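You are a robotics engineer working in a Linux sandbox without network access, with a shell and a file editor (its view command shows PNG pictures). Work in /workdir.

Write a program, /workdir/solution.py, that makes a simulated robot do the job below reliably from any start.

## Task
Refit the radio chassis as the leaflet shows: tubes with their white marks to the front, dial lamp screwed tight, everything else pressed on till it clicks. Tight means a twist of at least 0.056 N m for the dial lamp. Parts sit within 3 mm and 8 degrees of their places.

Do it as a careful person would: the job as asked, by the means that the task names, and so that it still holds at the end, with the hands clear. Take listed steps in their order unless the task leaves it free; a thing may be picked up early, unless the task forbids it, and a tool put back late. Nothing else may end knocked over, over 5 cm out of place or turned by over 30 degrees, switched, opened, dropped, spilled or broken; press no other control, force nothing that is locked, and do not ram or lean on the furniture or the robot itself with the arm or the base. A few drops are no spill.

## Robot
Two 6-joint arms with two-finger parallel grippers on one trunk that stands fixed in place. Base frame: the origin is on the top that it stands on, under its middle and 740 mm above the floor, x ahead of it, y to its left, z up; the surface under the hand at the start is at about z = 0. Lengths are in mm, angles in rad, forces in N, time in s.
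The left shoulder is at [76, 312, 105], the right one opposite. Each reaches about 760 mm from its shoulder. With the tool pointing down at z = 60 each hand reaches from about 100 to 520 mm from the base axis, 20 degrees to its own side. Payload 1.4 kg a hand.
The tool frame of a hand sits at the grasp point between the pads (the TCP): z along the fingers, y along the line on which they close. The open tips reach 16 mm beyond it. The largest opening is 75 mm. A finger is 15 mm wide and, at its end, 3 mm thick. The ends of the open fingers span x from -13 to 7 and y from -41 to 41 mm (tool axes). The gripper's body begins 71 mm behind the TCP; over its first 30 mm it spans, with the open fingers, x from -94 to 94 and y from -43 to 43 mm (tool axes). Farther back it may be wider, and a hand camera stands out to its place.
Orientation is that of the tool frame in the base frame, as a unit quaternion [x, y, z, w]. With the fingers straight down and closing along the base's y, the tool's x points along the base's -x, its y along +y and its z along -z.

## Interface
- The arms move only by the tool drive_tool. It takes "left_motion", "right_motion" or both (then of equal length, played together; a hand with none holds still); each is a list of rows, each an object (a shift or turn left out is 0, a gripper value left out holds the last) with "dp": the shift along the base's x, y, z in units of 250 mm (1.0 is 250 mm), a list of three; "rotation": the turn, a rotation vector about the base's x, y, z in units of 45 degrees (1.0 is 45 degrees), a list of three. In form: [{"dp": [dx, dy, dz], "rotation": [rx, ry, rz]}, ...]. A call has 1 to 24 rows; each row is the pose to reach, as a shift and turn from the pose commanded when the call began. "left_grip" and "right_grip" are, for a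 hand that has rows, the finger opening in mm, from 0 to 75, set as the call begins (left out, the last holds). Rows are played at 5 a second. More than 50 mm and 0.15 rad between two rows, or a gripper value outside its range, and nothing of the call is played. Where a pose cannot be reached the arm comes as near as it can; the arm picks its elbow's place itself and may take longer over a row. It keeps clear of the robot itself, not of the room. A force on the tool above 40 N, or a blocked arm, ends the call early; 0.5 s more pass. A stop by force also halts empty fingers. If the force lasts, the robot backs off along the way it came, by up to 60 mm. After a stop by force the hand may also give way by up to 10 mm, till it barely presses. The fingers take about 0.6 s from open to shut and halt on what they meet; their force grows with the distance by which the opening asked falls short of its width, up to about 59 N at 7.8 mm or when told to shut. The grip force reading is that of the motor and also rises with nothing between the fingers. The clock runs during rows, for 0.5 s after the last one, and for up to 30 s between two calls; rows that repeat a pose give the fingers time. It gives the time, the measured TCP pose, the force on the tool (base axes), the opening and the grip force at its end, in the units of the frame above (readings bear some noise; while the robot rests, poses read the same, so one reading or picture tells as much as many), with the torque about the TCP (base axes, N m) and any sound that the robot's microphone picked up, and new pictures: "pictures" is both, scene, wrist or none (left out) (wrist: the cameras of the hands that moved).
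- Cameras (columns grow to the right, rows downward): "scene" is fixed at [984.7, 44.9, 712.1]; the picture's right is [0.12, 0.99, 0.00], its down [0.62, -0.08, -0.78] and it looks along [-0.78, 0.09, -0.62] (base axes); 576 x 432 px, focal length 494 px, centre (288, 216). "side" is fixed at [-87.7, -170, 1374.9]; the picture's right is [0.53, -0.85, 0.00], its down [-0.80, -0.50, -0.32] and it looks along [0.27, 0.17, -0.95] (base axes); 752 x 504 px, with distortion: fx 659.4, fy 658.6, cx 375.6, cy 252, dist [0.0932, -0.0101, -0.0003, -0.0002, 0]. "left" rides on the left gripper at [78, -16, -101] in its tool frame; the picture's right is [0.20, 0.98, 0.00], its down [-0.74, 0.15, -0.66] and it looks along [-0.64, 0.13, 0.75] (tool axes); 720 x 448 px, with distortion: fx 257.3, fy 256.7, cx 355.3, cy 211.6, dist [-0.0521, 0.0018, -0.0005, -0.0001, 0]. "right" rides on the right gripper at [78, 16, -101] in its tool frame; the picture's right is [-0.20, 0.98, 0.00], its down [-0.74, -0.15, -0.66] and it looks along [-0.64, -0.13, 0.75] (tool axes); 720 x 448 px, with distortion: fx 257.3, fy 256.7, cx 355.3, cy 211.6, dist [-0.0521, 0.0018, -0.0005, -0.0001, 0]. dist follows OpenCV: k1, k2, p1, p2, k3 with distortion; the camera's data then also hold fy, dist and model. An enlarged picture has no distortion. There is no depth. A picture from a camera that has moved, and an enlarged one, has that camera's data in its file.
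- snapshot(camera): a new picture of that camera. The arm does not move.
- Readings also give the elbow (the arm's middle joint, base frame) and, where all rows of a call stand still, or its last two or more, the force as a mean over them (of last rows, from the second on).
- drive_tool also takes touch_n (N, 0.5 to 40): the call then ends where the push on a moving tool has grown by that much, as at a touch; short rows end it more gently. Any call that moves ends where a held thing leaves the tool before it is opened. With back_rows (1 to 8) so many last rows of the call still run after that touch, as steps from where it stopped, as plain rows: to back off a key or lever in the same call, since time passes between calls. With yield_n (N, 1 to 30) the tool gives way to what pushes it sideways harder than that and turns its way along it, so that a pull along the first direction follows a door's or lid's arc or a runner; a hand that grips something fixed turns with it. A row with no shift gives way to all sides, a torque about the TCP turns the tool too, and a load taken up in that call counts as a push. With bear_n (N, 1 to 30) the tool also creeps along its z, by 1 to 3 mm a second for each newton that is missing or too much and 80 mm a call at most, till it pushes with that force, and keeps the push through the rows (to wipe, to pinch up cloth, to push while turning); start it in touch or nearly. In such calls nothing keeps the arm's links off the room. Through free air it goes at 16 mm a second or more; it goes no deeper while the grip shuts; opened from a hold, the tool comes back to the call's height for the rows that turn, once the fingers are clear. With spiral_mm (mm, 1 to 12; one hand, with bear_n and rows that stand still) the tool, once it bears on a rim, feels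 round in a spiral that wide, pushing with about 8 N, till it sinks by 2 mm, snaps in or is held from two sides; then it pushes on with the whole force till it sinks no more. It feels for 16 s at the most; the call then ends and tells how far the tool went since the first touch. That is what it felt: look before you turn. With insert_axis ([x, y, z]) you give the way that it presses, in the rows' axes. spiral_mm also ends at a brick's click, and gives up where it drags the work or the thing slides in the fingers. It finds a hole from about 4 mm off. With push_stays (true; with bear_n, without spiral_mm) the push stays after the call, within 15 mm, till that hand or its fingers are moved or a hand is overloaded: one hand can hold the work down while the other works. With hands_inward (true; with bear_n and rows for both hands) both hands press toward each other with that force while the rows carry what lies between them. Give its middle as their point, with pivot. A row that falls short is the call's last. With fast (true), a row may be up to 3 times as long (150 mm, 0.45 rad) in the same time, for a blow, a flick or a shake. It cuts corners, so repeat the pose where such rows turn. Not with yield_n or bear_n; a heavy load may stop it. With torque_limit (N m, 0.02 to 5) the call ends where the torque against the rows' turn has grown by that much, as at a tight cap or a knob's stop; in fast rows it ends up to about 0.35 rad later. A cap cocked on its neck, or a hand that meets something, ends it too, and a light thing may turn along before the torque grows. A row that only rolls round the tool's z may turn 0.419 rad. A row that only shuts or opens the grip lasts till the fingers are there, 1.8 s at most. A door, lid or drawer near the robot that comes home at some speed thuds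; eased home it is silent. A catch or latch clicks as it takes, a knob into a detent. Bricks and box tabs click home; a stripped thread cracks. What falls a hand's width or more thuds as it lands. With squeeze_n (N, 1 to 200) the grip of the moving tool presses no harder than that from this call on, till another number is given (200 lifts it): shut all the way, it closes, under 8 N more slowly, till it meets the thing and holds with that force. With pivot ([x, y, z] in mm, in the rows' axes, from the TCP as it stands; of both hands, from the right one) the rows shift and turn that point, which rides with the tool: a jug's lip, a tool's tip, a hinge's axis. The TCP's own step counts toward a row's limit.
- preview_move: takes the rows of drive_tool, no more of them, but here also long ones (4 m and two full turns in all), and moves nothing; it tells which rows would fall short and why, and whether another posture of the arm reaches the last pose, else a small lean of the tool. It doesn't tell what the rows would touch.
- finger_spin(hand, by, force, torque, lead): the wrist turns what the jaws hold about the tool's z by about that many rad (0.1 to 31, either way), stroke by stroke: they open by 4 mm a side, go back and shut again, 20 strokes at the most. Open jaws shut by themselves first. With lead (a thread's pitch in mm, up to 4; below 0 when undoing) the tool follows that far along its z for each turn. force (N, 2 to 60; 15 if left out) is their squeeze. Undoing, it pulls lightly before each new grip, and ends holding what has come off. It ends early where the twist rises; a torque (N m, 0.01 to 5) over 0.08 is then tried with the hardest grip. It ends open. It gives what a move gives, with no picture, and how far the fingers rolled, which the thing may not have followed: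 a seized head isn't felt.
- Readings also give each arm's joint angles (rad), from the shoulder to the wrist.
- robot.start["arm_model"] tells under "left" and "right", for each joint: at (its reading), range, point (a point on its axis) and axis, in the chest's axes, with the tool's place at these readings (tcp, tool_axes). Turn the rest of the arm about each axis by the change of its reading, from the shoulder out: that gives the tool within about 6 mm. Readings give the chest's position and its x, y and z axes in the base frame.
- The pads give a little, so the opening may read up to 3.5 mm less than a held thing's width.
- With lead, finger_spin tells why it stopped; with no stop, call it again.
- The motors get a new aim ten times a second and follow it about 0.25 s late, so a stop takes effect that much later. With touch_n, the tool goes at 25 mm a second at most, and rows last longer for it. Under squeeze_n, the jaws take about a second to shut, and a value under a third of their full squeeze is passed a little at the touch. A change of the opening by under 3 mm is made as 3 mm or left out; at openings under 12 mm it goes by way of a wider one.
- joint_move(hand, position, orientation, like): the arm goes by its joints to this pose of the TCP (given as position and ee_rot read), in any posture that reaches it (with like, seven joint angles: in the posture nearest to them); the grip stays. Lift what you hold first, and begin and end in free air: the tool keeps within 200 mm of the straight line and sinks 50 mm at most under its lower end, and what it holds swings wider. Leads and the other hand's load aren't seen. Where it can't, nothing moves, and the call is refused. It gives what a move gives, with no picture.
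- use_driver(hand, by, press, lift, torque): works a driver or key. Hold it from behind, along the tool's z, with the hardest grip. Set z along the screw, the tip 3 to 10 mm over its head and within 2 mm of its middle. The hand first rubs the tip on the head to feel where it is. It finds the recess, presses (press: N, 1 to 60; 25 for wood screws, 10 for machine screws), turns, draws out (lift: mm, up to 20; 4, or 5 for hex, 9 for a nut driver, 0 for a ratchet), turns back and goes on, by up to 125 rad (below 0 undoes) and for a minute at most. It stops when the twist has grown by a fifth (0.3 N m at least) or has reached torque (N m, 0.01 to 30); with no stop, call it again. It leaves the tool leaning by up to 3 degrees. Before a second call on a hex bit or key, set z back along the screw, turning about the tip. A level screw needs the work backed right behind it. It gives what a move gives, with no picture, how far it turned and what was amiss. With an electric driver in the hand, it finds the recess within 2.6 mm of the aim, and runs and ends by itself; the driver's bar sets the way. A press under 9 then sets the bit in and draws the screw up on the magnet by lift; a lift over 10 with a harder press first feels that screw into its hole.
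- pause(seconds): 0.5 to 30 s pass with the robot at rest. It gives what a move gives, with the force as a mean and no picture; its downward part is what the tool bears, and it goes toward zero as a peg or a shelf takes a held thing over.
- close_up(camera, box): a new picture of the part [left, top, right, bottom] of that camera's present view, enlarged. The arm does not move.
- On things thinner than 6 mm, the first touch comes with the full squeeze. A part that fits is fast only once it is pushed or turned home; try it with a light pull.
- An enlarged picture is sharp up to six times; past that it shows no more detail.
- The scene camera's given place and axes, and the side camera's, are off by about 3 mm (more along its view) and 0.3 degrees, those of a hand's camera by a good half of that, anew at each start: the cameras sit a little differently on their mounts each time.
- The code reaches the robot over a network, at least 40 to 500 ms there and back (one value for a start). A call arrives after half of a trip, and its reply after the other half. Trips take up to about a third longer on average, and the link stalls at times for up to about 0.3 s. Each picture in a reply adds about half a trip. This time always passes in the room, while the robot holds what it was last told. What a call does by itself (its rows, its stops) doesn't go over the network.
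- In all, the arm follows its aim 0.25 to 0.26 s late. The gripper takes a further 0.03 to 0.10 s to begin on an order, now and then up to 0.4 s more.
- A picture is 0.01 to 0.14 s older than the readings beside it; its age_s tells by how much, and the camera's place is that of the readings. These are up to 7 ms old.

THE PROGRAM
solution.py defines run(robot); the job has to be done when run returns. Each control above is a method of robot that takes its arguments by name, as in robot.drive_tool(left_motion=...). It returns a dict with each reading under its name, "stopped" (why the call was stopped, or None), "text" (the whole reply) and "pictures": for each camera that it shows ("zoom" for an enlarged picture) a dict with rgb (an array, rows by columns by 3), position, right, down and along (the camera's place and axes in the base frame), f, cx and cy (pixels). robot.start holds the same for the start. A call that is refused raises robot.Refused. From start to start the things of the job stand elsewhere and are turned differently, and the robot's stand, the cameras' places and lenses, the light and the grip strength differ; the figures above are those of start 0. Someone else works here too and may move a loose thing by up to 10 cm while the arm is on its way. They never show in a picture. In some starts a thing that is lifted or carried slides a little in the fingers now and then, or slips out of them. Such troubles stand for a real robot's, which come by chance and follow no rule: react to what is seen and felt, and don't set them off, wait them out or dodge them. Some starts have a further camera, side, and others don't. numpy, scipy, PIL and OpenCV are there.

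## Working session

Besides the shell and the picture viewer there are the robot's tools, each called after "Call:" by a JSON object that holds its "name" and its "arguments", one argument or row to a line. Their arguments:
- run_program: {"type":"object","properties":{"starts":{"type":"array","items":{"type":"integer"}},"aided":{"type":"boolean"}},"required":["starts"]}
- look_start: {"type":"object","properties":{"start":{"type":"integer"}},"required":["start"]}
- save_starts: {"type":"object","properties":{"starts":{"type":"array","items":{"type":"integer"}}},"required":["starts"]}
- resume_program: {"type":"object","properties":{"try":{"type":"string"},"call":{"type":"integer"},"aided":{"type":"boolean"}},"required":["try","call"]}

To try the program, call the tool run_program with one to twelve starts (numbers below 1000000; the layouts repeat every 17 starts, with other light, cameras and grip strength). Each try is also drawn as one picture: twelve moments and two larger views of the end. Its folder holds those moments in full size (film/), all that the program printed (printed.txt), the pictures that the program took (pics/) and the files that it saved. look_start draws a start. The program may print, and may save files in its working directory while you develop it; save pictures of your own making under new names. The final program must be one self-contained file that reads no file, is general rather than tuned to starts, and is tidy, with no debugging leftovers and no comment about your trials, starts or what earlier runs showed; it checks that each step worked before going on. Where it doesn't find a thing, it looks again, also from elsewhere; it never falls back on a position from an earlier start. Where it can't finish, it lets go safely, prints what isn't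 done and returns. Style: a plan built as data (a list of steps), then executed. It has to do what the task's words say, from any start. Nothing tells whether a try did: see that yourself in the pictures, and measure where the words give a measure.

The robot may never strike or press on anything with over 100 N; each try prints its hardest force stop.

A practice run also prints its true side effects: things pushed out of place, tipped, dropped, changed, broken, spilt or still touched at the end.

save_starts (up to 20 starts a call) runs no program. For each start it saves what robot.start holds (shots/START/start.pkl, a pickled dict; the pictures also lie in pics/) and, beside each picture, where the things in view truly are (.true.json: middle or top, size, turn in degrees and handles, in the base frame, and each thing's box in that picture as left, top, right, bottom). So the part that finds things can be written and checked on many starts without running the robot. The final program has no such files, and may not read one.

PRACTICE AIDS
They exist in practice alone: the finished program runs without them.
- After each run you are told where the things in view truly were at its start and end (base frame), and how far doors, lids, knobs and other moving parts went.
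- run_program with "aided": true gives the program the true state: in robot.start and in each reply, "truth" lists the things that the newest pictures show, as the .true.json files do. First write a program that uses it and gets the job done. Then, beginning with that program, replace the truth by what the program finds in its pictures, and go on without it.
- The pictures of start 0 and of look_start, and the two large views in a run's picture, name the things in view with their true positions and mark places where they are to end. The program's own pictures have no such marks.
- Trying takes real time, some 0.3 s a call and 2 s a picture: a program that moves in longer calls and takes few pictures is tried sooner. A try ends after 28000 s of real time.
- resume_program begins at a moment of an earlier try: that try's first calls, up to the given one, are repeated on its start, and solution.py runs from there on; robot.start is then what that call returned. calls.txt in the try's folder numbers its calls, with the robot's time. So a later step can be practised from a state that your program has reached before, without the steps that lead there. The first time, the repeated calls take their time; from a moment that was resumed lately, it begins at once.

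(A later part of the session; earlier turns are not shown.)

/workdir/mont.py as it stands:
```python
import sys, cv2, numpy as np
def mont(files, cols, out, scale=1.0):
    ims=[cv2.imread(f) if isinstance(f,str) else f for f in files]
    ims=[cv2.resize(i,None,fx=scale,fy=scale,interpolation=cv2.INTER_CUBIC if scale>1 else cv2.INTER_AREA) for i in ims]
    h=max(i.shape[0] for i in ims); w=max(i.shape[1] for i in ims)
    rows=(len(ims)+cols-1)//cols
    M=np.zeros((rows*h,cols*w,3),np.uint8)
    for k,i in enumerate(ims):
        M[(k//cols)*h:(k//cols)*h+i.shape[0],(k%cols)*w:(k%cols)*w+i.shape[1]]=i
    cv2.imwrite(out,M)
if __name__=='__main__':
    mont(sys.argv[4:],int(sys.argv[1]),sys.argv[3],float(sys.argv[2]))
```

```bash
cd /workdir; cat > lab.py <<'E'
"""Exploration helpers (development only)."""
import numpy as np, pickle, json, cv2
from scipy.spatial.transform import Rotation as Ro, Slerp
np.set_printoptions(precision=2,suppress=True,linewidth=170)
DOWN=np.diag([-1.,1,-1])
BASE={'left':np.array([60.,300,105]),'right':np.array([60.,-300,105])}
def rot(v): return Ro.from_rotvec(v).as_matrix()
def rvec(R): return Ro.from_matrix(R).as_rotvec()
def Rz(d): return rot([0,0,np.radians(d)])
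def Ry(d): return rot([0,np.radians(d),0])
def Rx(d): return rot([np.radians(d),0,0])
def tool(yaw=0,pitch=0,roll=0):
    "pitch>0 leans the fingers outward"
    return Rz(yaw)@Ry(-pitch)@Rx(roll)@DOWN
def joints(side,q7):
    q=np.array(q7,float)[[0,1,3,4,5,6]]
    if side=='left': q[0]*=-1; q[5]*=-1; q[4]=np.pi-q[4]
    return q-np.array([0,0,np.pi/2,np.pi/2,np.pi/2,0])
def fk(side,q,full=False):
    R=rot([0,0,q[0]]); p=BASE[side]+R@[20,0,0]; P=[BASE[side],p]; A=[np.array([0,0,1.]),R[:,1]]
    R=R@rot([0,q[1],0]); p=p+R@[0,0,264]; P.append(p); A.append(R[:,1])
    R=R@rot([0,q[2],0]); p=p+R@[245,0,60]; P.append(p); A.append(R[:,1])
    R=R@rot([0,q[3],0]); p=p+R@[0,0,-74]; P.append(p); A.append(-R[:,0])
    R=R@rot([-q[4],0,0]); P.append(p); A.append(-R[:,2])
    R=R@rot([0,0,-q[5]])@DOWN; p=p+R@[44,0,166.25]
    return (p,R,np.array(P),np.array(A)) if full else (p,R)
LO=np.array([-2.58,-1.536,0.035-np.pi/2,-1.536-np.pi/2,-1.536,-2.059]); HI=np.array([2.58,2.059,3.054-np.pi/2,1.536-np.pi/2,1.536,2.059])
def ik(side,p,R):
    W=p-R@[44,0,166.25]-BASE[side]; a=np.arctan2(W[1],W[0]); Q=rot([0,0,-a])@R@DOWN
    z=Q[:,2]; q5=np.arcsin(np.clip(z[1],-1,1)); pit=np.arctan2(z[0],z[2])
    M=rot([q5,0,0])@rot([0,-pit,0])@Q; q6=-np.arctan2(M[1,0],M[0,0])
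    r=np.hypot(W[0],W[1])-20+74*np.sin(pit); h=W[2]+74*np.cos(pit); L=np.hypot(245,60); d=np.hypot(r,h)
    c=(d*d-264**2-L*L)/(2*264*L)
    if abs(c)>1: return None
    b=np.arccos(c); q2=np.arctan2(r,h)-np.arctan2(L*np.sin(b),264+L*np.cos(b)); q3=b-np.arctan2(245,60)
    q=np.array([a,q2,q3,pit-q2-q3,q5,q6])
    return q if (q>LO).all() and (q<HI).all() else None
class Cam:
    def __init__(s,d):
        s.d=d; s.p=np.array(d['position'],float); M=np.array([d['right'],d['down'],d['along']],float).T
        u,_,v=np.linalg.svd(M); s.R=u@v
        s.K=np.array([[d['f'],0,d['cx']],[0,d.get('fy',d['f']),d['cy']],[0,0,1.]]); s.dist=np.array(d.get('dist',np.zeros(5)),float); s.rgb=d.get('rgb')
    def proj(s,X):
        X=np.asarray(X,float); c=(X-s.p)@s.R; x=c[...,0]/c[...,2]; y=c[...,1]/c[...,2]; k1,k2,p1,p2,k3=s.dist; r=x*x+y*y; g=1+r*(k1+r*(k2+r*k3))
        return np.stack([(x*g+2*p1*x*y+p2*(r+2*x*x))*s.K[0,0]+s.K[0,2],(y*g+p1*(r+2*y*y)+2*p2*x*y)*s.K[1,1]+s.K[1,2]],-1)
    def ray(s,uv):
        uv=np.asarray(uv,float); n=cv2.undistortPoints(uv.reshape(-1,1,2),s.K,s.dist).reshape(uv.shape)
        d=np.concatenate([n,np.ones(uv.shape[:-1]+(1,))],-1)@s.R.T
        return d/np.linalg.norm(d,axis=-1,keepdims=True)
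    def onz(s,uv,z):
        d=s.ray(uv); return s.p+d*((z-s.p[2])/d[...,2])[...,None]
def load(path):
    d=json.load(open(path+'.json')); d['rgb']=cv2.imread(path+'.png')[...,::-1].copy(); return Cam(d)
class Lab:
    def __init__(s,robot):
        s.robot=robot; s.r=robot.start; s.log=[]; s.n=0
        s.cmd={a:s.pose(a) for a in BASE}
    def pose(s,a): return np.array(s.r[a+'_position']),Ro.from_quat(s.r[a+'_ee_rot']).as_matrix()
    def call(s,name,tag='',**k):
        r=getattr(s.robot,name)(**k); s.n+=1
        if 'left_position' in r: s.r=r
        s.log.append(dict(n=s.n,name=name,tag=tag,args=k,cmd=dict(s.cmd),state={x:v for x,v in s.r.items() if x not in('pictures','arm_model')},text=r['text'],truth=r.get('truth'),pics={c:{x:v for x,v in p.items() if x!='rgb'} for c,p in r.get('pictures',{}).items()}))
        return r
    def save(s): pickle.dump(s.log,open('log.pkl','wb'))
    def move(s,a,p,R=None,grip=None,step=35,astep=0.12,hold=1,joint=False,tag='',**k):
        p0,R0=s.cmd[a]; p=np.array(p,float); R=R0 if R is None else R
        w=rvec(R@R0.T)
        if joint:
            q0,q1=ik(a,p0,R0),ik(a,p,R); n=1
            while True:
                path=[fk(a,q0+(q1-q0)*i/n) for i in range(n+1)]
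                if all(np.linalg.norm(x[0]-y[0])<step and np.linalg.norm(rvec(x[1]@y[1].T))<astep for x,y in zip(path,path[1:])): break
                n+=1
            path=path[1:]
        else:
            n=max(1,int(np.ceil(max(np.linalg.norm(p-p0)/step,np.linalg.norm(w)/astep))))
            path=[(p0+(p-p0)*i/n,rot(w*i/n)@R0) for i in range(1,n+1)]
        path+=[path[-1]]*hold
        while path:
            part,path=path[:24],path[24:]; p0,R0=s.cmd[a]
            kw=dict(k)
            if path: kw.pop('pictures',None)
            kw[a+'_motion']=[dict(dp=((x-p0)/250).tolist(),rotation=(rvec(Q@R0.T)/(np.pi/4)).tolist()) for x,Q in part]
            if grip is not None: kw[a+'_grip']=grip
            s.cmd[a]=part[-1]
            r=s.call('drive_tool',tag=tag,**kw)
            if r['stopped']: print('STOPPED',r['stopped']); break
        return r
    def show(s,a,msg=''):
        p,R=s.pose(a); c,C=s.cmd[a]
        print(s.n,msg,a,'p',p,'err',p-c,'rot',np.degrees(rvec(R@C.T)),'F',np.array(s.r[a+'_ft_force']),'T',np.array(s.r[a+'_ft_torque']),'w',s.r[a+'_grip_width'],s.r[a+'_gripper_force'])
    def zoom(s,cam,centre,half,base):
        uv=Cam(base).proj(centre); h,w=base['rgb'].shape[:2]; hh=half*h/w
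        u=np.clip(uv[0],half,w-half); v=np.clip(uv[1],hh,h-hh)
        return s.call('close_up',camera=cam,box=[int(u-half),int(v-hh),int(u+half),int(v+hh)])['pictures']['zoom']
E
python3 - <<'E'
from lab import *
for s in [0,1,2,12,100]:
    d=pickle.load(open(f'shots/{s}/start.pkl','rb'))
    for a in BASE:
        q=joints(a,d[a+'_joint angles']); p,R=fk(a,q)
        R1=Ro.from_quat(d[a+'_ee_rot']).as_matrix()
        print(a,p-d[a+'_position'],np.degrees(rvec(R@R1.T)),ik(a,p,R)-q, q)
        c=Cam(d['pictures'][a]); print('   cam',(c.p-d[a+'_position'])@R1,(R1.T@c.R).T.round(4).tolist())
for t in json.load(open('shots/100/pics/000_side.true.json'))['things']: print(t['name'],t['centre'],t['yaw'],t['tilt'])
E
cat > solution.py <<'E'
import sys,os; sys.path.insert(0,'/workdir')
from lab import *
def run(robot):
    print(os.getcwd())
    L=Lab(robot); S=robot.start['pictures']
    L.move('left',L.cmd['left'][0]+[0,0,60]); L.show('left')
    L.move('right',L.cmd['right'][0]+[0,0,60]); L.show('right')
    for c in ([330,20,50],[330,130,50],[330,240,50]):
        L.zoom('scene',c,52,S['scene']); L.zoom('side',c,63,S['side'])
    for p,R in [([330,200,180],tool(-10)),([330,150,150],tool(0,-20)),([380,100,150],tool(-30,-20)),([300,60,130],tool(-30,0)),([330,130,120],tool(-70,0)),([330,130,150],tool(30,0)),([330,130,150],tool(70,0))]:
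        print(ik('left',np.array(p),R))
        r=L.move('left',p,R,joint=True,pictures='wrist'); L.show('left'); print(r['text'])
    L.move('left',[330,300,180],tool(0),joint=True)
    L.save()
E
```

```text
left [-0.17  0.14  0.06] [ 0.05 -0.09  0.06] [-0. -0.  0. -0. -0. -0.] [ 0.66  0.11  0.17 -0.28 -0.    0.65]
   cam [  77.53  -15.89 -100.77] [[0.2029, 0.9792, 0.0009], [-0.7366, 0.1533, -0.6587], [-0.6451, 0.133, 0.7524]]
right [-0.21  0.05 -0.13] [ 0.04 -0.03  0.05] [ 0.  0.  0. -0. -0.  0.] [ 0.01  0.44 -0.29 -0.15 -0.01  0.01]
   cam [  78.6    15.84 -100.26] [[-0.2041, 0.979, -0.0002], [-0.7372, -0.1538, -0.6579], [-0.6441, -0.1341, 0.7531]]
left [0.18 0.2  0.21] [ 0.07 -0.01 -0.06] [ 0.  0. -0.  0.  0. -0.] [ 0.63  0.12  0.14 -0.25 -0.01  0.62]
   cam [  77.58  -15.73 -101.3 ] [[0.1998, 0.9798, -0.0002], [-0.7391, 0.1506, -0.6566], [-0.6433, 0.1313, 0.7543]]
right [ 0.07  0.42 -0.13] [0.04 0.03 0.05] [ 0.  0. -0.  0. -0. -0.] [ 0.01  0.44 -0.28 -0.15 -0.01  0.01]
   cam [  78.     15.94 -100.3 ] [[-0.2053, 0.9787, -0.0006], [-0.7382, -0.1552, -0.6564], [-0.6425, -0.1343, 0.7544]]
left [-0.38  0.18 -0.03] [ 0.01 -0.03  0.  ] [-0. -0.  0. -0.  0. -0.] [-0.01  0.07  0.21 -0.28  0.01 -0.01]
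   cam [  77.54  -15.76 -101.01] [[0.2018, 0.9794, 0.0007], [-0.7374, 0.1524, -0.658], [-0.6446, 0.1323, 0.753]]
right [-0.29  0.2  -0.14] [-0.01  0.08  0.11] [0. 0. 0. 0. 0. 0.] [ 0.01  0.44 -0.29 -0.14 -0.01 -0.01]
   cam [  78.07   16.05 -100.25] [[-0.2045, 0.9789, -0.0011], [-0.7381, -0.1549, -0.6567], [-0.643, -0.1335, 0.7542]]
left [0.17 0.12 0.26] [ 0.01  0.   -0.  ] [ 0.  0. -0.  0.  0.  0.] [ 0.88  0.07  0.22 -0.29 -0.01  0.87]
   cam [  77.38  -16.32 -100.99] [[0.2044, 0.9789, 0.0009], [-0.7386, 0.1548, -0.6561], [-0.6424, 0.1335, 0.7546]]
right [ 0.15  0.17 -0.43] [0.04 0.03 0.11] [ 0.  0. -0.  0.  0.  0.] [ 0.01  0.44 -0.28 -0.15 -0.01  0.01]
   cam [  77.77   16.7  -100.45] [[-0.2014, 0.9795, -0.0006], [-0.7393, -0.1524, -0.6559], [-0.6426, -0.1316, 0.7548]]
left [0.23 0.14 0.28] [ 0.14  0.06 -0.06] [-0.  0. -0.  0.  0. -0.] [ 1.1   0.35 -0.08 -0.28 -0.    1.09]
   cam [  77.31  -16.3  -101.15] [[0.2037, 0.979, -0.0012], [-0.7386, 0.1529, -0.6566], [-0.6426, 0.1346, 0.7542]]
right [ 0.24 -0.19 -0.13] [ 0.04  0.03 -0.  ] [ 0.  0. -0.  0.  0.  0.] [ 0.01  0.44 -0.29 -0.15 -0.01  0.01]
   cam [  77.64   16.16 -100.72] [[-0.2027, 0.9792, -0.0008], [-0.7391, -0.1535, -0.6558], [-0.6423, -0.1324, 0.7549]]
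radio chassis [352.0, 230.0, 57.0] -90.0 0
large glass tube [415.0, 600.0, 67.0] -90.0 0
small glass tube [415.0, 535.0, 53.0] -70.0 0
small glass tube [415.0, 470.0, 53.0] -105.0 0
black metal tube [340.0, 600.0, 44.0] -115.0 0
black metal tube [340.0, 535.0, 44.0] -80.0 0
silver tube shield [473.0, -112.0, 28.0] 49.0 103
silver tube shield [433.0, -40.0, 29.0] -7.0 90
copper coil cover [332.0, -110.0, 27.0] -155.0 90
copper coil cover [440.0, -173.0, 27.0] 157.0 91
cream knob [269.0, -30.0, 19.0] 119.0 0
cream knob [110.0, -149.0, 10.0] -124.0 0
cream knob [232.0, -148.0, 19.0] -84.0 0
dial lamp [265.0, 510.0, 33.0] -90.0 0
brown felt board [340.0, 230.0, 13.0] -90.0 0
```

Call:
{"name": "run_program", "arguments": {
  "starts": [3]
}}

```text
start 3: the program crashed; ended at 5 s after 8 calls; force stops 0; side effects: none; picture: runs/004_start3/film.png
truly, at the start (base frame, mm): radio chassis middle [352.0, 130.0, 57.0], turned -90.0 degrees; large glass tube middle [415.0, 500.0, 67.0], turned -90.0 degrees; small glass tube middle [415.0, 435.0, 53.0], turned -70.0 degrees; small glass tube middle [415.0, 370.0, 53.0], turned -105.0 degrees; black metal tube middle [340.0, 500.0, 44.0], turned -115.0 degrees; black metal tube middle [340.0, 435.0, 44.0], turned -80.0 degrees; silver tube shield middle [346.0, -98.0, 29.0], turned -1.0 degrees; silver tube shield middle [598.0, -127.0, 20.0], turned -177.0 degrees; copper coil cover middle [398.0, -268.0, 27.0], turned -45.0 degrees; copper coil cover middle [296.0, -213.0, 27.0], turned -39.0 degrees; cream knob middle [200.0, -98.0, 16.0], turned -153.0 degrees; cream knob middle [259.0, -278.0, 19.0], turned 46.0 degrees; cream knob middle [215.0, -200.0, 19.0], turned -133.0 degrees; dial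 lamp middle [265.0, 410.0, 33.0], turned -90.0 degrees; brown felt board middle [340.0, 130.0, 13.0], turned -90.0 degrees
truly, at the end (base frame, mm): radio chassis middle [352.0, 130.0, 57.0], turned -90.0 degrees; large glass tube middle [415.0, 500.0, 67.0], turned -90.0 degrees; small glass tube middle [415.0, 435.0, 53.0], turned -70.0 degrees; small glass tube middle [415.0, 370.0, 53.0], turned -105.0 degrees; black metal tube middle [340.0, 500.0, 44.0], turned -115.0 degrees; black metal tube middle [340.0, 435.0, 44.0], turned -80.0 degrees; silver tube shield middle [346.0, -98.0, 29.0], turned -1.0 degrees; silver tube shield middle [598.0, -127.0, 20.0], turned -177.0 degrees; copper coil cover middle [398.0, -268.0, 27.0], turned -45.0 degrees; copper coil cover middle [296.0, -213.0, 27.0], turned -39.0 degrees; cream knob middle [200.0, -98.0, 16.0], turned -153.0 degrees; cream knob middle [259.0, -278.0, 19.0], turned 46.0 degrees; cream knob middle [215.0, -200.0, 19.0], turned -133.0 degrees; dial lamp middle [265.0, 410.0, 33.0], turned -90.0 degrees; brown felt board middle [340.0, 130.0, 13.0], turned -90.0 degrees
/workdir/runs/004_start3
1  left p [251.7 482.5 174.5] err [ -0.1  -0.2 -30.6] rot [ 0.46 -0.69  0.11] F [-2.3 -2.  -2.4] T [ 0.03 -0.06 -0.02] w 75.1 0.0
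2  right p [ 401.6 -294.6  148.9] err [  3.6   0.1 -36.2] rot [-0.   -1.6  -0.01] F [-2.5  0.2 -1.8] T [-0.02 -0.01 -0.01] w 75.1 0.0
None
Traceback (most recent call last):
  File "solution.py", line 12, in run
    r=L.move('left',p,R,joint=True,pictures='wrist'); L.show('left'); print(r['text'])
  File "/workdir/lab.py", line 71, in move
    path=[fk(a,q0+(q1-q0)*i/n) for i in range(n+1)]
                   ~~^~~
TypeError: unsupported operand type(s) for -: 'NoneType' and 'NoneType'
```

```bash
cd /workdir; python3 - <<'E'
from lab import *
for yaw in (0,45,90):
  print('roll',yaw)
  for th in (-20,-10,0,10,20,30,45,60):
    row=[]
    for r in range(100,700,50):
        zs=[z for z in range(0,400,5) if ik('left',np.array([60+r,300,z]),tool(yaw,th)) is not None]
        row.append('%3d-%3d'%(min(zs),max(zs)) if zs else '   .   ')
    print('%4d'%th,' '.join(row))
print('    ',' '.join('%7d'%r for r in range(100,700,50)))
E
cat > solution.py <<'E'
import sys,os; sys.path.insert(0,'/workdir')
from lab import *
def run(robot):
    L=Lab(robot); S=robot.start['pictures']
    L.move('left',L.cmd['left'][0]+[0,0,40],tool(0,10)); L.show('left')
    L.move('left',L.cmd['left'][0]+[0,0,20],tool(0,10)); L.show('left')
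    L.move('right',L.cmd['right'][0]+[0,0,30],tool(0,15)); L.show('right')
    for c in ([350,20,50],[350,130,50],[350,240,50]):
        L.zoom('scene',c,52,S['scene']); L.zoom('side',c,63,S['side'])
    for p,R in [([330,200,180],tool(-10,10)),([330,150,135],tool(0,0)),([400,100,170],tool(-30,20)),([300,60,130],tool(-30,0)),([330,130,130],tool(-70,0)),([330,130,130],tool(30,0)),([330,130,130],tool(70,0)),([420,130,170],tool(-20,30)),([420,30,170],tool(-40,30))]:
        q=ik('left',np.array(p),R); print(q)
        if q is None: continue
        r=L.move('left',p,R,joint=True,pictures='wrist'); L.show('left'); print(r['text'])
    L.move('left',[330,300,180],tool(0,20),joint=True)
    L.save()
E
```

```text
roll 0
 -20   0-115   0-120   0-115   0-100   0- 70   0- 25    .       .       .       .       .       .   
 -10   0-130   0-145   0-145   0-140   0-120   0- 90   0- 35    .       .       .       .       .   
   0   0-145   0-165   0-175   0-175   0-165   0-145   0-110   0- 50    .       .       .       .   
  10   0-165   0-195   0-210   0-215   0-210   0-195   0-170   0-125   0- 45    .       .       .   
  20   0-190   0-225   0-250   0-255   0-255   0-250   0-225   0-190   0-135   0- 25    .       .   
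  30   0-225   0-265   0-290   0-300   0-305   0-300   0-280   0-250   0-200   0-130   0- 10    .   
  45  65-290   0-330   0-360   0-370   0-375   0-370   0-355   0-330   0-290   0-240   0-170   0- 60
  60    .    100-395  35-395  20-395   0-395   0-395   0-395   0-395   0-370   0-330   0-280   0-210
roll 45
 -20   0-120   0-125   0-130   0-120   0-100   0- 65   0- 10    .       .       .       .       .   
 -10   0-130   0-145   0-150   0-150   0-135   0-110   0- 70    .       .       .       .       .   
   0   0-140   0-165   0-175   0-175   0-170   0-150   0-120   0- 65    .       .       .       .   
  10   0-155   0-180   0-200   0-205   0-200   0-185   0-160   0-120   0- 45    .       .       .   
  20   0-160   0-200   0-220   0-230   0-230   0-220   0-200   0-170   0-110    .       .       .   
  30   0-145   0-205   0-240   0-255   0-260   0-255   0-240   0-210   0-165   0- 75    .       .   
  45   0- 70   0-185   0-260   0-295   0-310   0-310   0-300   0-275   0-235   0-170   0- 75    .   
  60    .      0-120   0-250   0-330   0-365   0-375   0-370   0-345   0-305   0-255   0-185   0- 70
roll 90
 -20   0-115   0-145   0-160   0-170   0-170   0-160   0-135   0- 95   0- 20    .       .       .   
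 -10   0-120   0-150   0-170   0-175   0-175   0-165   0-140   0-100   0- 30    .       .       .   
   0   0-125   0-155   0-170   0-175   0-175   0-165   0-140   0-100   0- 35    .       .       .   
  10   0-120   0-150   0-165   0-175   0-175   0-160   0-140   0-100   0- 35    .       .       .   
  20   0-100   0-135   0-155   0-165   0-165   0-155   0-135   0- 95   0- 30    .       .       .   
  30   0- 80   0-115   0-140   0-155   0-155   0-145   0-125   0- 85   0- 20    .       .       .   
  45    .       .       .      0-120   0-125   0-115   0- 95   0- 60    .       .       .       .   
  60    .       .       .       .       .       .       .       .       .       .       .       .   
         100     150     200     250     300     350     400     450     500     550     600     650
```

Call:
{"name": "run_program", "arguments": {
  "starts": [3],
  "aided": true
}}

```text
start 3: the program ran to its end; ended at 33 s after 19 calls; force stops 0; side effects: none; picture: runs/005_start3/film.png
truly, at the start (base frame, mm): radio chassis middle [352.0, 130.0, 57.0], turned -90.0 degrees; large glass tube middle [415.0, 500.0, 67.0], turned -90.0 degrees; small glass tube middle [415.0, 435.0, 53.0], turned -70.0 degrees; small glass tube middle [415.0, 370.0, 53.0], turned -105.0 degrees; black metal tube middle [340.0, 500.0, 44.0], turned -115.0 degrees; black metal tube middle [340.0, 435.0, 44.0], turned -80.0 degrees; silver tube shield middle [346.0, -98.0, 29.0], turned -1.0 degrees; silver tube shield middle [598.0, -127.0, 20.0], turned -177.0 degrees; copper coil cover middle [398.0, -268.0, 27.0], turned -45.0 degrees; copper coil cover middle [296.0, -213.0, 27.0], turned -39.0 degrees; cream knob middle [200.0, -98.0, 16.0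], turned -153.0 degrees; cream knob middle [259.0, -278.0, 19.0], turned 46.0 degrees; cream knob middle [215.0, -200.0, 19.0], turned -133.0 degrees; dial lamp middle [265.0, 410.0, 33.0], turned -90.0 degrees; brown felt board middle [340.0, 130.0, 13.0], turned -90.0 degrees
truly, at the end (base frame, mm): radio chassis middle [352.0, 130.0, 57.0], turned -90.0 degrees; large glass tube middle [415.0, 500.0, 67.0], turned -90.0 degrees; small glass tube middle [415.0, 435.0, 53.0], turned -70.0 degrees; small glass tube middle [415.0, 370.0, 53.0], turned -105.0 degrees; black metal tube middle [340.0, 500.0, 44.0], turned -115.0 degrees; black metal tube middle [340.0, 435.0, 44.0], turned -80.0 degrees; silver tube shield middle [346.0, -98.0, 29.0], turned -1.0 degrees; silver tube shield middle [598.0, -127.0, 20.0], turned -177.0 degrees; copper coil cover middle [398.0, -268.0, 27.0], turned -45.0 degrees; copper coil cover middle [296.0, -213.0, 27.0], turned -39.0 degrees; cream knob middle [200.0, -98.0, 16.0], turned -153.0 degrees; cream knob middle [259.0, -278.0, 19.0], turned 46.0 degrees; cream knob middle [215.0, -200.0, 19.0], turned -133.0 degrees; dial lamp middle [265.0, 410.0, 33.0], turned -90.0 degrees; brown felt board middle [340.0, 130.0, 13.0], turned -90.0 degrees; radio leaflet middle [624.0, 169.0, 133.0], turned -92.0 degrees
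03, 0.02, -0.03]
left_grip_width: 75.1
left_gripper_force: 0.1
left_joint angles: [0.433, 0.175, 0.0, 1.625, 1.363, 1.578, 1.627]
left_elbow: [120.0, 272.0, 365.0]
right_position: [397.5, -294.2, 153.0]
right_ee_rot: [-0.001, 0.992, 0.003, 0.123]
right_ft_force: [2.4, -0.2, 1.6]
right_ft_torque: [0.01, 0.04, 0.0]
right_grip_width: 75.1
right_gripper_force: 0.0
right_joint angles: [0.016, 0.197, 0.0, 1.484, 1.216, 1.567, 0.012]
right_elbow: [131.9, -299.1, 364.1]
left joints allow a turn about the tool's z of: [3.84, -0.349]
chest position: [-0.0, 0.1, 104.8]
chest axes: [[1.0, 0.0, 0.0], [0.0, 1.0, 0.0], [0.0, 0.0, 1.0]]
[-0.45  0.18 -0.08 -0.62 -0.05 -0.09]
17  left p [412.4 134.7 163.5] err [-7.6  4.7 -6.5] rot [0.   2.21 1.42] F [-1.7  1.4 -2. ] T [-0.03  0.09  0.05] w 75.1 0.1
clock: 28.4
left_position: [412.4, 134.7, 163.5]
left_ee_rot: [0.155, 0.958, -0.045, 0.237]
left_ft_force: [-1.7, 1.4, -2.0]
left_ft_torque: [-0.03, 0.09, 0.05]
left_grip_width: 75.1
left_gripper_force: 0.1
left_joint angles: [0.445, 0.175, 0.0, 1.511, 0.972, 1.614, 0.112]
left_elbow: [118.9, 272.1, 365.0]
right_position: [397.4, -294.1, 153.0]
right_ee_rot: [-0.001, 0.992, 0.003, 0.123]
right_ft_force: [1.7, 0.5, 2.2]
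right_ft_torque: [0.03, 0.03, 0.04]
right_grip_width: 75.1
right_gripper_force: 0.0
right_joint angles: [0.016, 0.195, 0.0, 1.484, 1.216, 1.567, 0.012]
right_elbow: [131.0, -299.0, 364.0]
left joints allow a turn about the tool's z of: [2.269, -1.92]
chest position: [-0.0, 0.1, 104.8]
chest axes: [[1.0, 0.0, 0.0], [0.0, 1.0, 0.0], [0.0, 0.0, 1.0]]
[-0.64  0.39 -0.36 -0.56  0.03  0.05]
18  left p [419.8  32.4 170.5] err [-0.2  2.4  0.5] rot [-0.36 -0.59  1.28] F [-3.2  3.2 -3. ] T [ 0.   -0.02  0.04] w 75.1 0.1
clock: 30.1
left_position: [419.8, 32.4, 170.5]
left_ee_rot: [0.32, 0.91, -0.087, 0.25]
left_ft_force: [-3.2, 3.2, -3.0]
left_ft_torque: [0.0, -0.02, 0.04]
left_grip_width: 75.1
left_gripper_force: 0.1
left_joint angles: [0.635, 0.372, 0.0, 1.244, 0.99, 1.55, -0.037]
left_elbow: [153.1, 231.0, 351.0]
right_position: [397.3, -294.2, 152.9]
right_ee_rot: [-0.001, 0.992, 0.003, 0.123]
right_ft_force: [2.0, 0.5, 0.9]
right_ft_torque: [0.03, 0.03, -0.03]
right_grip_width: 75.1
right_gripper_force: 0.1
right_joint angles: [0.016, 0.195, 0.0, 1.484, 1.216, 1.569, 0.012]
right_elbow: [131.0, -299.0, 364.0]
left joints allow a turn about the tool's z of: [2.094, -2.094]
chest position: [-0.0, 0.1, 104.8]
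chest axes: [[1.0, 0.0, 0.0], [0.0, 1.0, 0.0], [0.0, 0.0, 1.0]]
```

```bash
cd /workdir; grep -E "^[0-9]+ " runs/005_start3/printed.txt; cat runs/005_start3/calls.txt | tail -12; ls runs/005_start3 runs/005_start3/pics; python3 mont.py 3 0.85 v/a.png runs/005_start3/pics/0[01][0-9]_left.png; python3 mont.py 3 0.85 v/b.png runs/005_start3/pics/*zoom.png
```

```text
1  left p [252.3 482.6 179.7] err [ 0.5 -0.1 -5.4] rot [-0.03  0.6   0.34] F [ 0.1 -1.1 -1.9] T [ 0.05 -0.03  0.02] w 75.1 0.0
2  left p [251.7 481.6 204.3] err [-0.1 -1.1 -0.8] rot [ 0.77 -0.33  0.41] F [-2.3 -1.6 -3.2] T [ 0.01 -0.02  0.03] w 75.1 0.1
3  right p [ 397.2 -294.   153.9] err [-0.8  0.7 -1.2] rot [0.44 1.11 0.17] F [ 3.8 -0.3  1.5] T [0.03 0.04 0.05] w 75.1 0.0
10  left p [328.  200.6 185.7] err [-2.   0.6  5.7] rot [-0.69 -0.32 -0.89] F [ 0.2 -0.1  0.8] T [-0.03  0.02 -0.05] w 75.1 0.0
11  left p [325.1 156.5 134.4] err [-4.9  6.5 -0.6] rot [ 0.8   0.34 -0.46] F [-3.7  2.3 -2.3] T [ 0.06  0.01 -0.02] w 75.1 0.1
12  left p [392.8 105.6 169.3] err [-7.2  5.6 -0.7] rot [0.04 1.11 1.39] F [-2.9  2.6 -1.4] T [0.04 0.09 0.04] w 75.1 0.0
13  left p [304.6  59.8 135.1] err [ 4.6 -0.2  5.1] rot [-1.03 -1.62 -0.74] F [ 0.7  1.4 -0.5] T [-0.05 -0.02 -0.06] w 75.1 0.2
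14  left p [329.  127.9 127.7] err [-1.  -2.1 -2.3] rot [0.87 0.65 0.94] F [ 3.  -3.   1.7] T [0.03 0.02 0.05] w 75.1 0.0
15  left p [328.9 129.4 127.2] err [-1.1 -0.6 -2.8] rot [ 0.66  0.65 -1.15] F [ 2.  -2.1  0.6] T [ 0.05  0.02 -0.05] w 75.1 0.1
16  left p [328.6 128.6 127.5] err [-1.4 -1.4 -2.5] rot [ 0.81  0.85 -1.6 ] F [ 2.5 -2.   0.5] T [ 0.03  0.02 -0.03] w 75.1 0.1
17  left p [412.4 134.7 163.5] err [-7.6  4.7 -6.5] rot [0.   2.21 1.42] F [-1.7  1.4 -2. ] T [-0.03  0.09  0.05] w 75.1 0.1
18  left p [419.8  32.4 170.5] err [-0.2  2.4  0.5] rot [-0.36 -0.59  1.28] F [-3.2  3.2 -3. ] T [ 0.   -0.02  0.04] w 75.1 0.1
8 6.2 s close_up
9 6.5 s close_up
10 9.6 s drive_tool
11 11.3 s drive_tool
12 13.7 s drive_tool
13 15.6 s drive_tool
14 17.9 s drive_tool
15 22.2 s drive_tool
16 24.5 s drive_tool
17 28.4 s drive_tool
18 30.1 s drive_tool
19 33.3 s drive_tool
runs/005_start3:
calls.txt
film
film.png
log.pkl
pics
printed.txt
solution.py

runs/005_start3/pics:
000_left.json
000_left.png
000_right.json
000_right.png
000_scene.json
000_scene.png
000_side.json
000_side.png
004_zoom.json
004_zoom.png
005_zoom.json
005_zoom.png
006_zoom.json
006_zoom.png
008_zoom.json
008_zoom.png
009_zoom.json
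009_zoom.png
010_zoom.json
010_zoom.png
011_left.json
011_left.png
012_left.json
012_left.png
014_left.json
014_left.png
015_left.json
015_left.png
016_left.json
016_left.png
018_left.json
018_left.png
019_left.json
019_left.png
021_left.json
021_left.png
022_left.json
022_left.png
```

View /workdir/v/a.png

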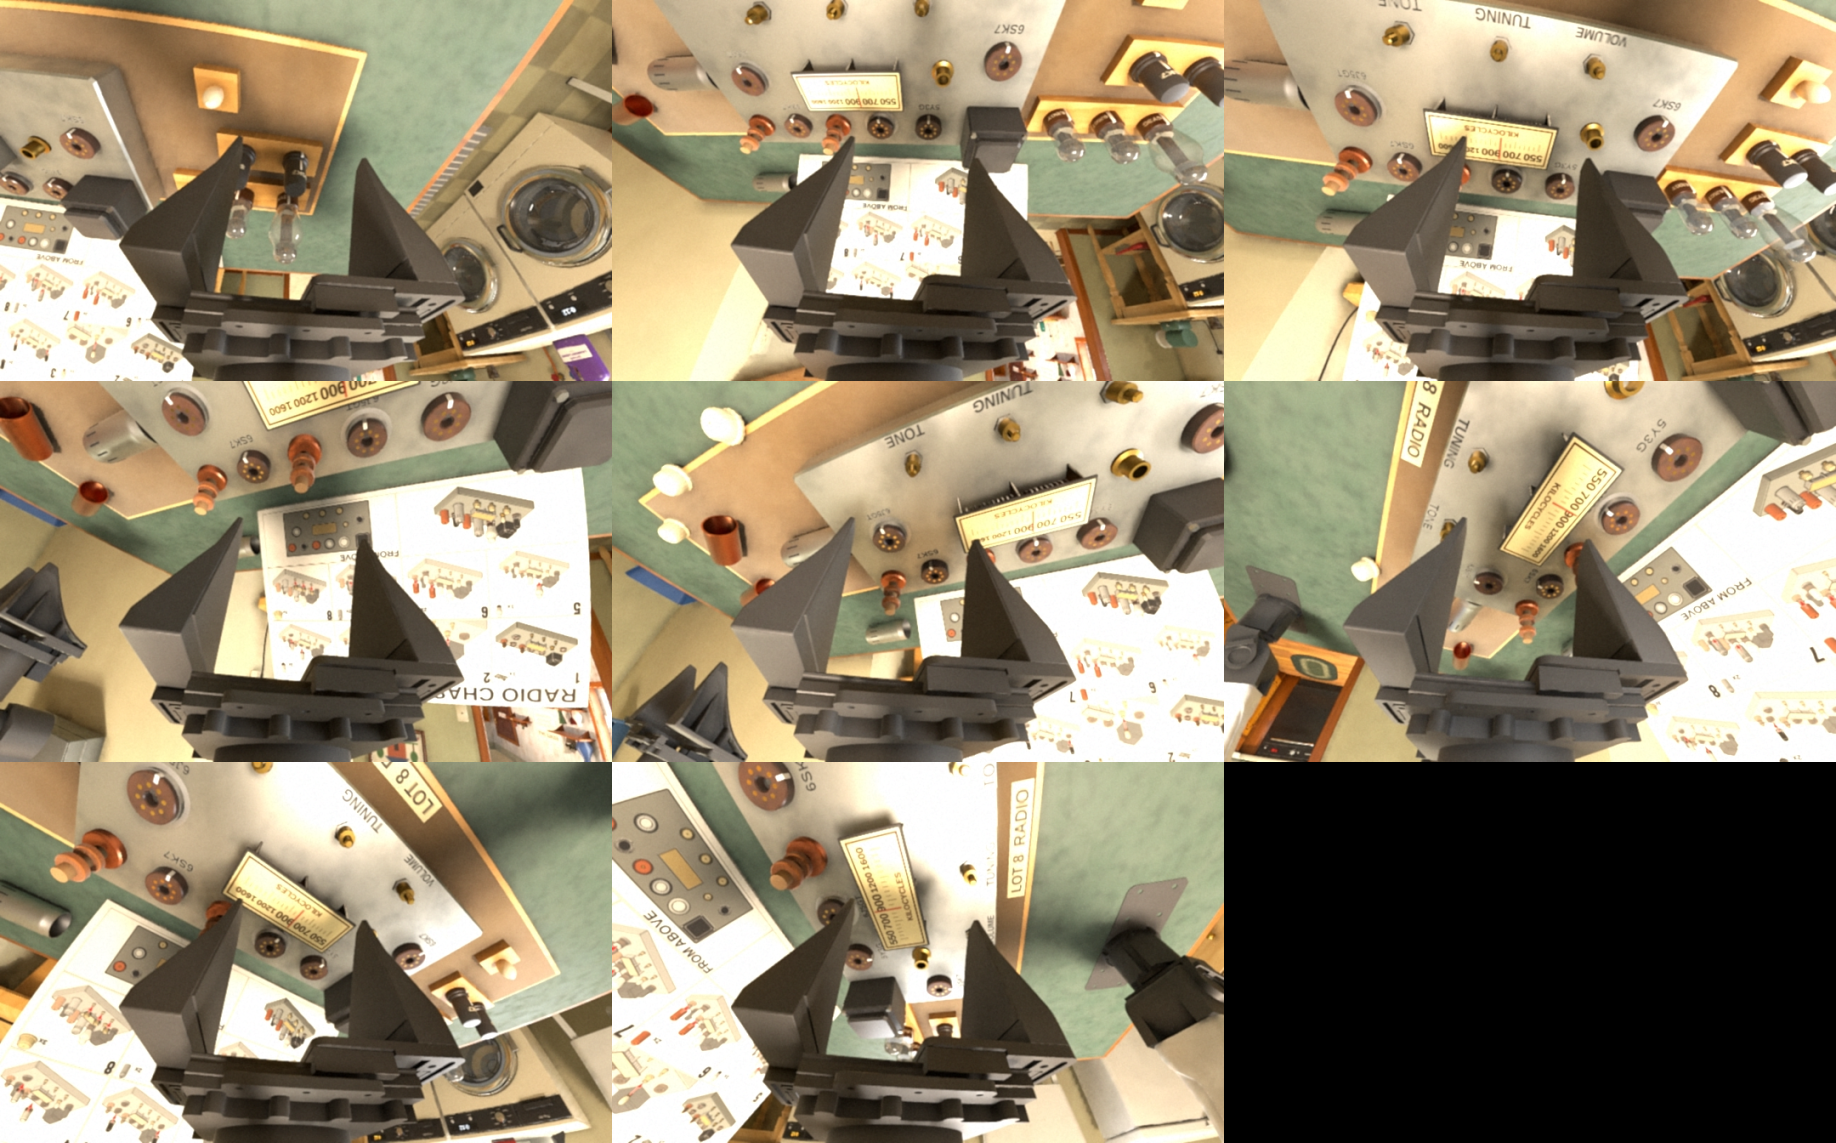

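```bash
cd /workdir; cat >> lab.py <<'E'
def tri(cams,uvs):
    A=np.zeros((3,3));b=np.zeros(3)
    for c,uv in zip(cams,uvs):
        d=c.ray(np.array(uv,float)); M=np.eye(3)-np.outer(d,d); A+=M; b+=M@c.p
    X=np.linalg.solve(A,b); return X
def rectify(c,z,x0,x1,y0,y1,k=4,T=(np.zeros(3),np.eye(3))):
    "top view, robot at the bottom: columns run along -y, rows along -x"
    xs=np.arange(x1,x0,-1/k); ys=np.arange(y1,y0,-1/k); X,Y=np.meshgrid(xs,ys,indexing='ij')
    uv=c.proj(np.stack([X,Y,np.full_like(X,z)],-1)@T[1].T+T[0]).astype(np.float32)
    return cv2.remap(c.rgb,uv[...,0],uv[...,1],cv2.INTER_LINEAR)
def show(im,f='v/a.png'): cv2.imwrite('/workdir/'+f,np.ascontiguousarray(im[...,::-1]))
E
python3 - <<'E'
from lab import *
a=load('runs/002_start0/pics/006_zoom'); b=load('runs/002_start0/pics/009_zoom')
P=dict(b1=((208,213),(1440,748)),big=((386,146),(1369,859)),s1=((481,191),(1265,875)),b2=((656,277),(1071,905)),s2=((646,398),(1011,828)),lamp=((305,236),(1358,764)),c1=((571,209),(1166,843)),c2=((751,296),(965,872)),k1=((286,334),(1303,699)),k2=((399,391),(1194,714)),k3=((513,449),(1081,729)),d1=((388,217),(1307,792)),d2=((554,295),(1127,822)),d3=((520,365),(1121,767)),d4=((351,276),(1294,743)),
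 t1=((255,7),(1562,825)),t2=((338,50),(1455,838)),t3=((285,121),(1440,773)),t4=((203,79),(1539,760)),cornFR=((659,582),(916,761)),cornBR=((811,293),(932,989)),cornFL=((89,292),(1466,687)))
for k,(u,v) in P.items():
    X=tri([a,b],[np.array(u)/1.2,(np.array(v)-[902,604])/1.2]); print(k,(X-[328,129,0])@Rz(4.0),np.linalg.norm(a.proj(X)-np.array(u)/1.2).round(1))
E
```

```text
b1 [-22.59 143.35  66.36] 2.0
big [59.56 75.59 66.09] 1.5
s1 [60.37 15.14 66.17] 0.8
b2 [ 60.84 -94.52  64.98] 0.2
s2 [  -4.69 -121.78   65.54] 0.3
lamp [-11.38  87.43  72.9 ] 2.3
c1 [ 60.18 -40.72 102.48] 0.7
c2 [  60.84 -149.22  102.39] 0.2
k1 [-68.34  66.55  80.05] 2.8
k2 [-68.03  -2.99  79.38] 2.8
k3 [-68.03 -72.93  78.97] 1.8
d1 [16.4  49.33 83.  ] 1.2
d2 [ 19.06 -54.56  81.7 ] 2.6
d3 [-25.5  -54.37  82.7 ] 2.0
d4 [-24.05  50.42  85.09] 2.3
t1 [ 86.82 173.98 100.55] 4.6
t2 [ 84.53 116.56 100.68] 0.7
t3 [ 33.56 122.6  100.74] 1.6
t4 [ 35.08 178.38 101.07] 6.7
cornFR [ -89.27 -174.17   51.27] 0.3
cornBR [  96.67 -173.53   54.82] 0.2
cornFL [-90.34 182.9   52.99] 3.6
```

View /workdir/v/b.png

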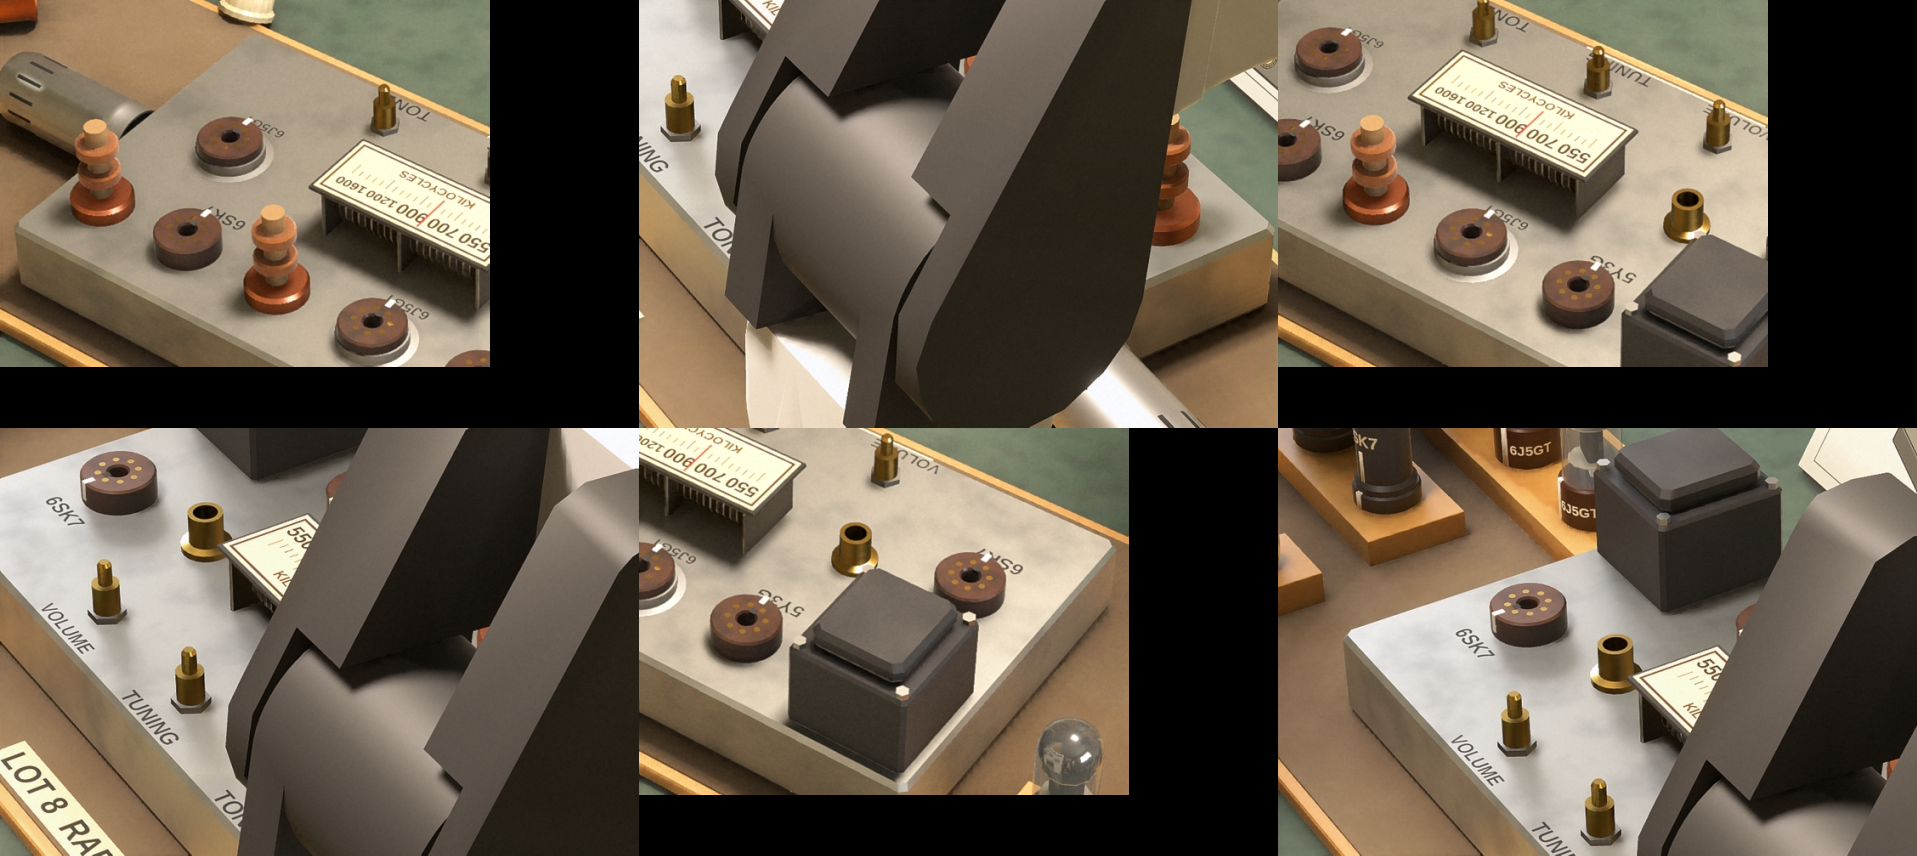

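```bash
cd /workdir; cat > solution.py <<'E'
import sys,os; sys.path.insert(0,'/workdir')
from lab import *
def frame(x=None,y=None,z=None,hint=None):
    u=lambda v: np.array(v,float)/np.linalg.norm(v)
    if x is not None: x=u(x); z=u(hint-x*(x@hint)); y=np.cross(z,x)
    elif y is not None: y=u(y); z=u(hint-y*(y@hint)); x=np.cross(y,z)
    else: z=u(z); x=u(hint-z*(z@hint)); y=np.cross(z,x)
    return np.array([x,y,z]).T
def run(robot):
    L=Lab(robot); S=robot.start['pictures']
    L.move('left',L.cmd['left'][0]+[0,0,60],tool(0,15)); L.move('right',L.cmd['right'][0]+[0,0,60],tool(0,20))
    p=np.array([430,-300,330.]); d=p-S['side']['position']; e=p-S['scene']['position']
    for cam,R in (('side',frame(x=d,hint=np.array([1,0,0.]))),('side',frame(y=-d,hint=np.array([1,0,0.]))),('side',frame(y=d,hint=np.array([1,0,0.]))),('scene',frame(z=-e,hint=np.array([0,0,-1.])))):
        q=ik('right',p,R); print(q)
        if q is None: continue
        for g in (75,36):
            L.move('right',p,R,joint=True,grip=g,hold=3); L.show('right')
            L.zoom(cam,p-R@[10,0,70],105,S[cam])
    L.move('right',[380,-300,220],tool(0,30),joint=True)
    for p,R in [([330,130,200],tool(-20,20)),([400,130,135],tool(-20,15)),([340,30,135],tool(-30,10)),([300,180,125],tool(0,10)),([400,440,190],tool(0,20)),([330,420,130],tool(0,10))]:
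        q=ik('left',np.array(p),R); print(q)
        if q is None: continue
        if p[1]>400 and L.cmd['left'][0][1]<400: L.move('left',[330,200,210],tool(0,20),joint=True)
        r=L.move('left',p,R,joint=True,pictures='wrist'); L.show('left')
        for box in ([110,0,360,156],[360,0,610,156],[235,100,485,256]): L.call('close_up',camera='left',box=box)
    L.save()
E
```

```text
(no output)
```

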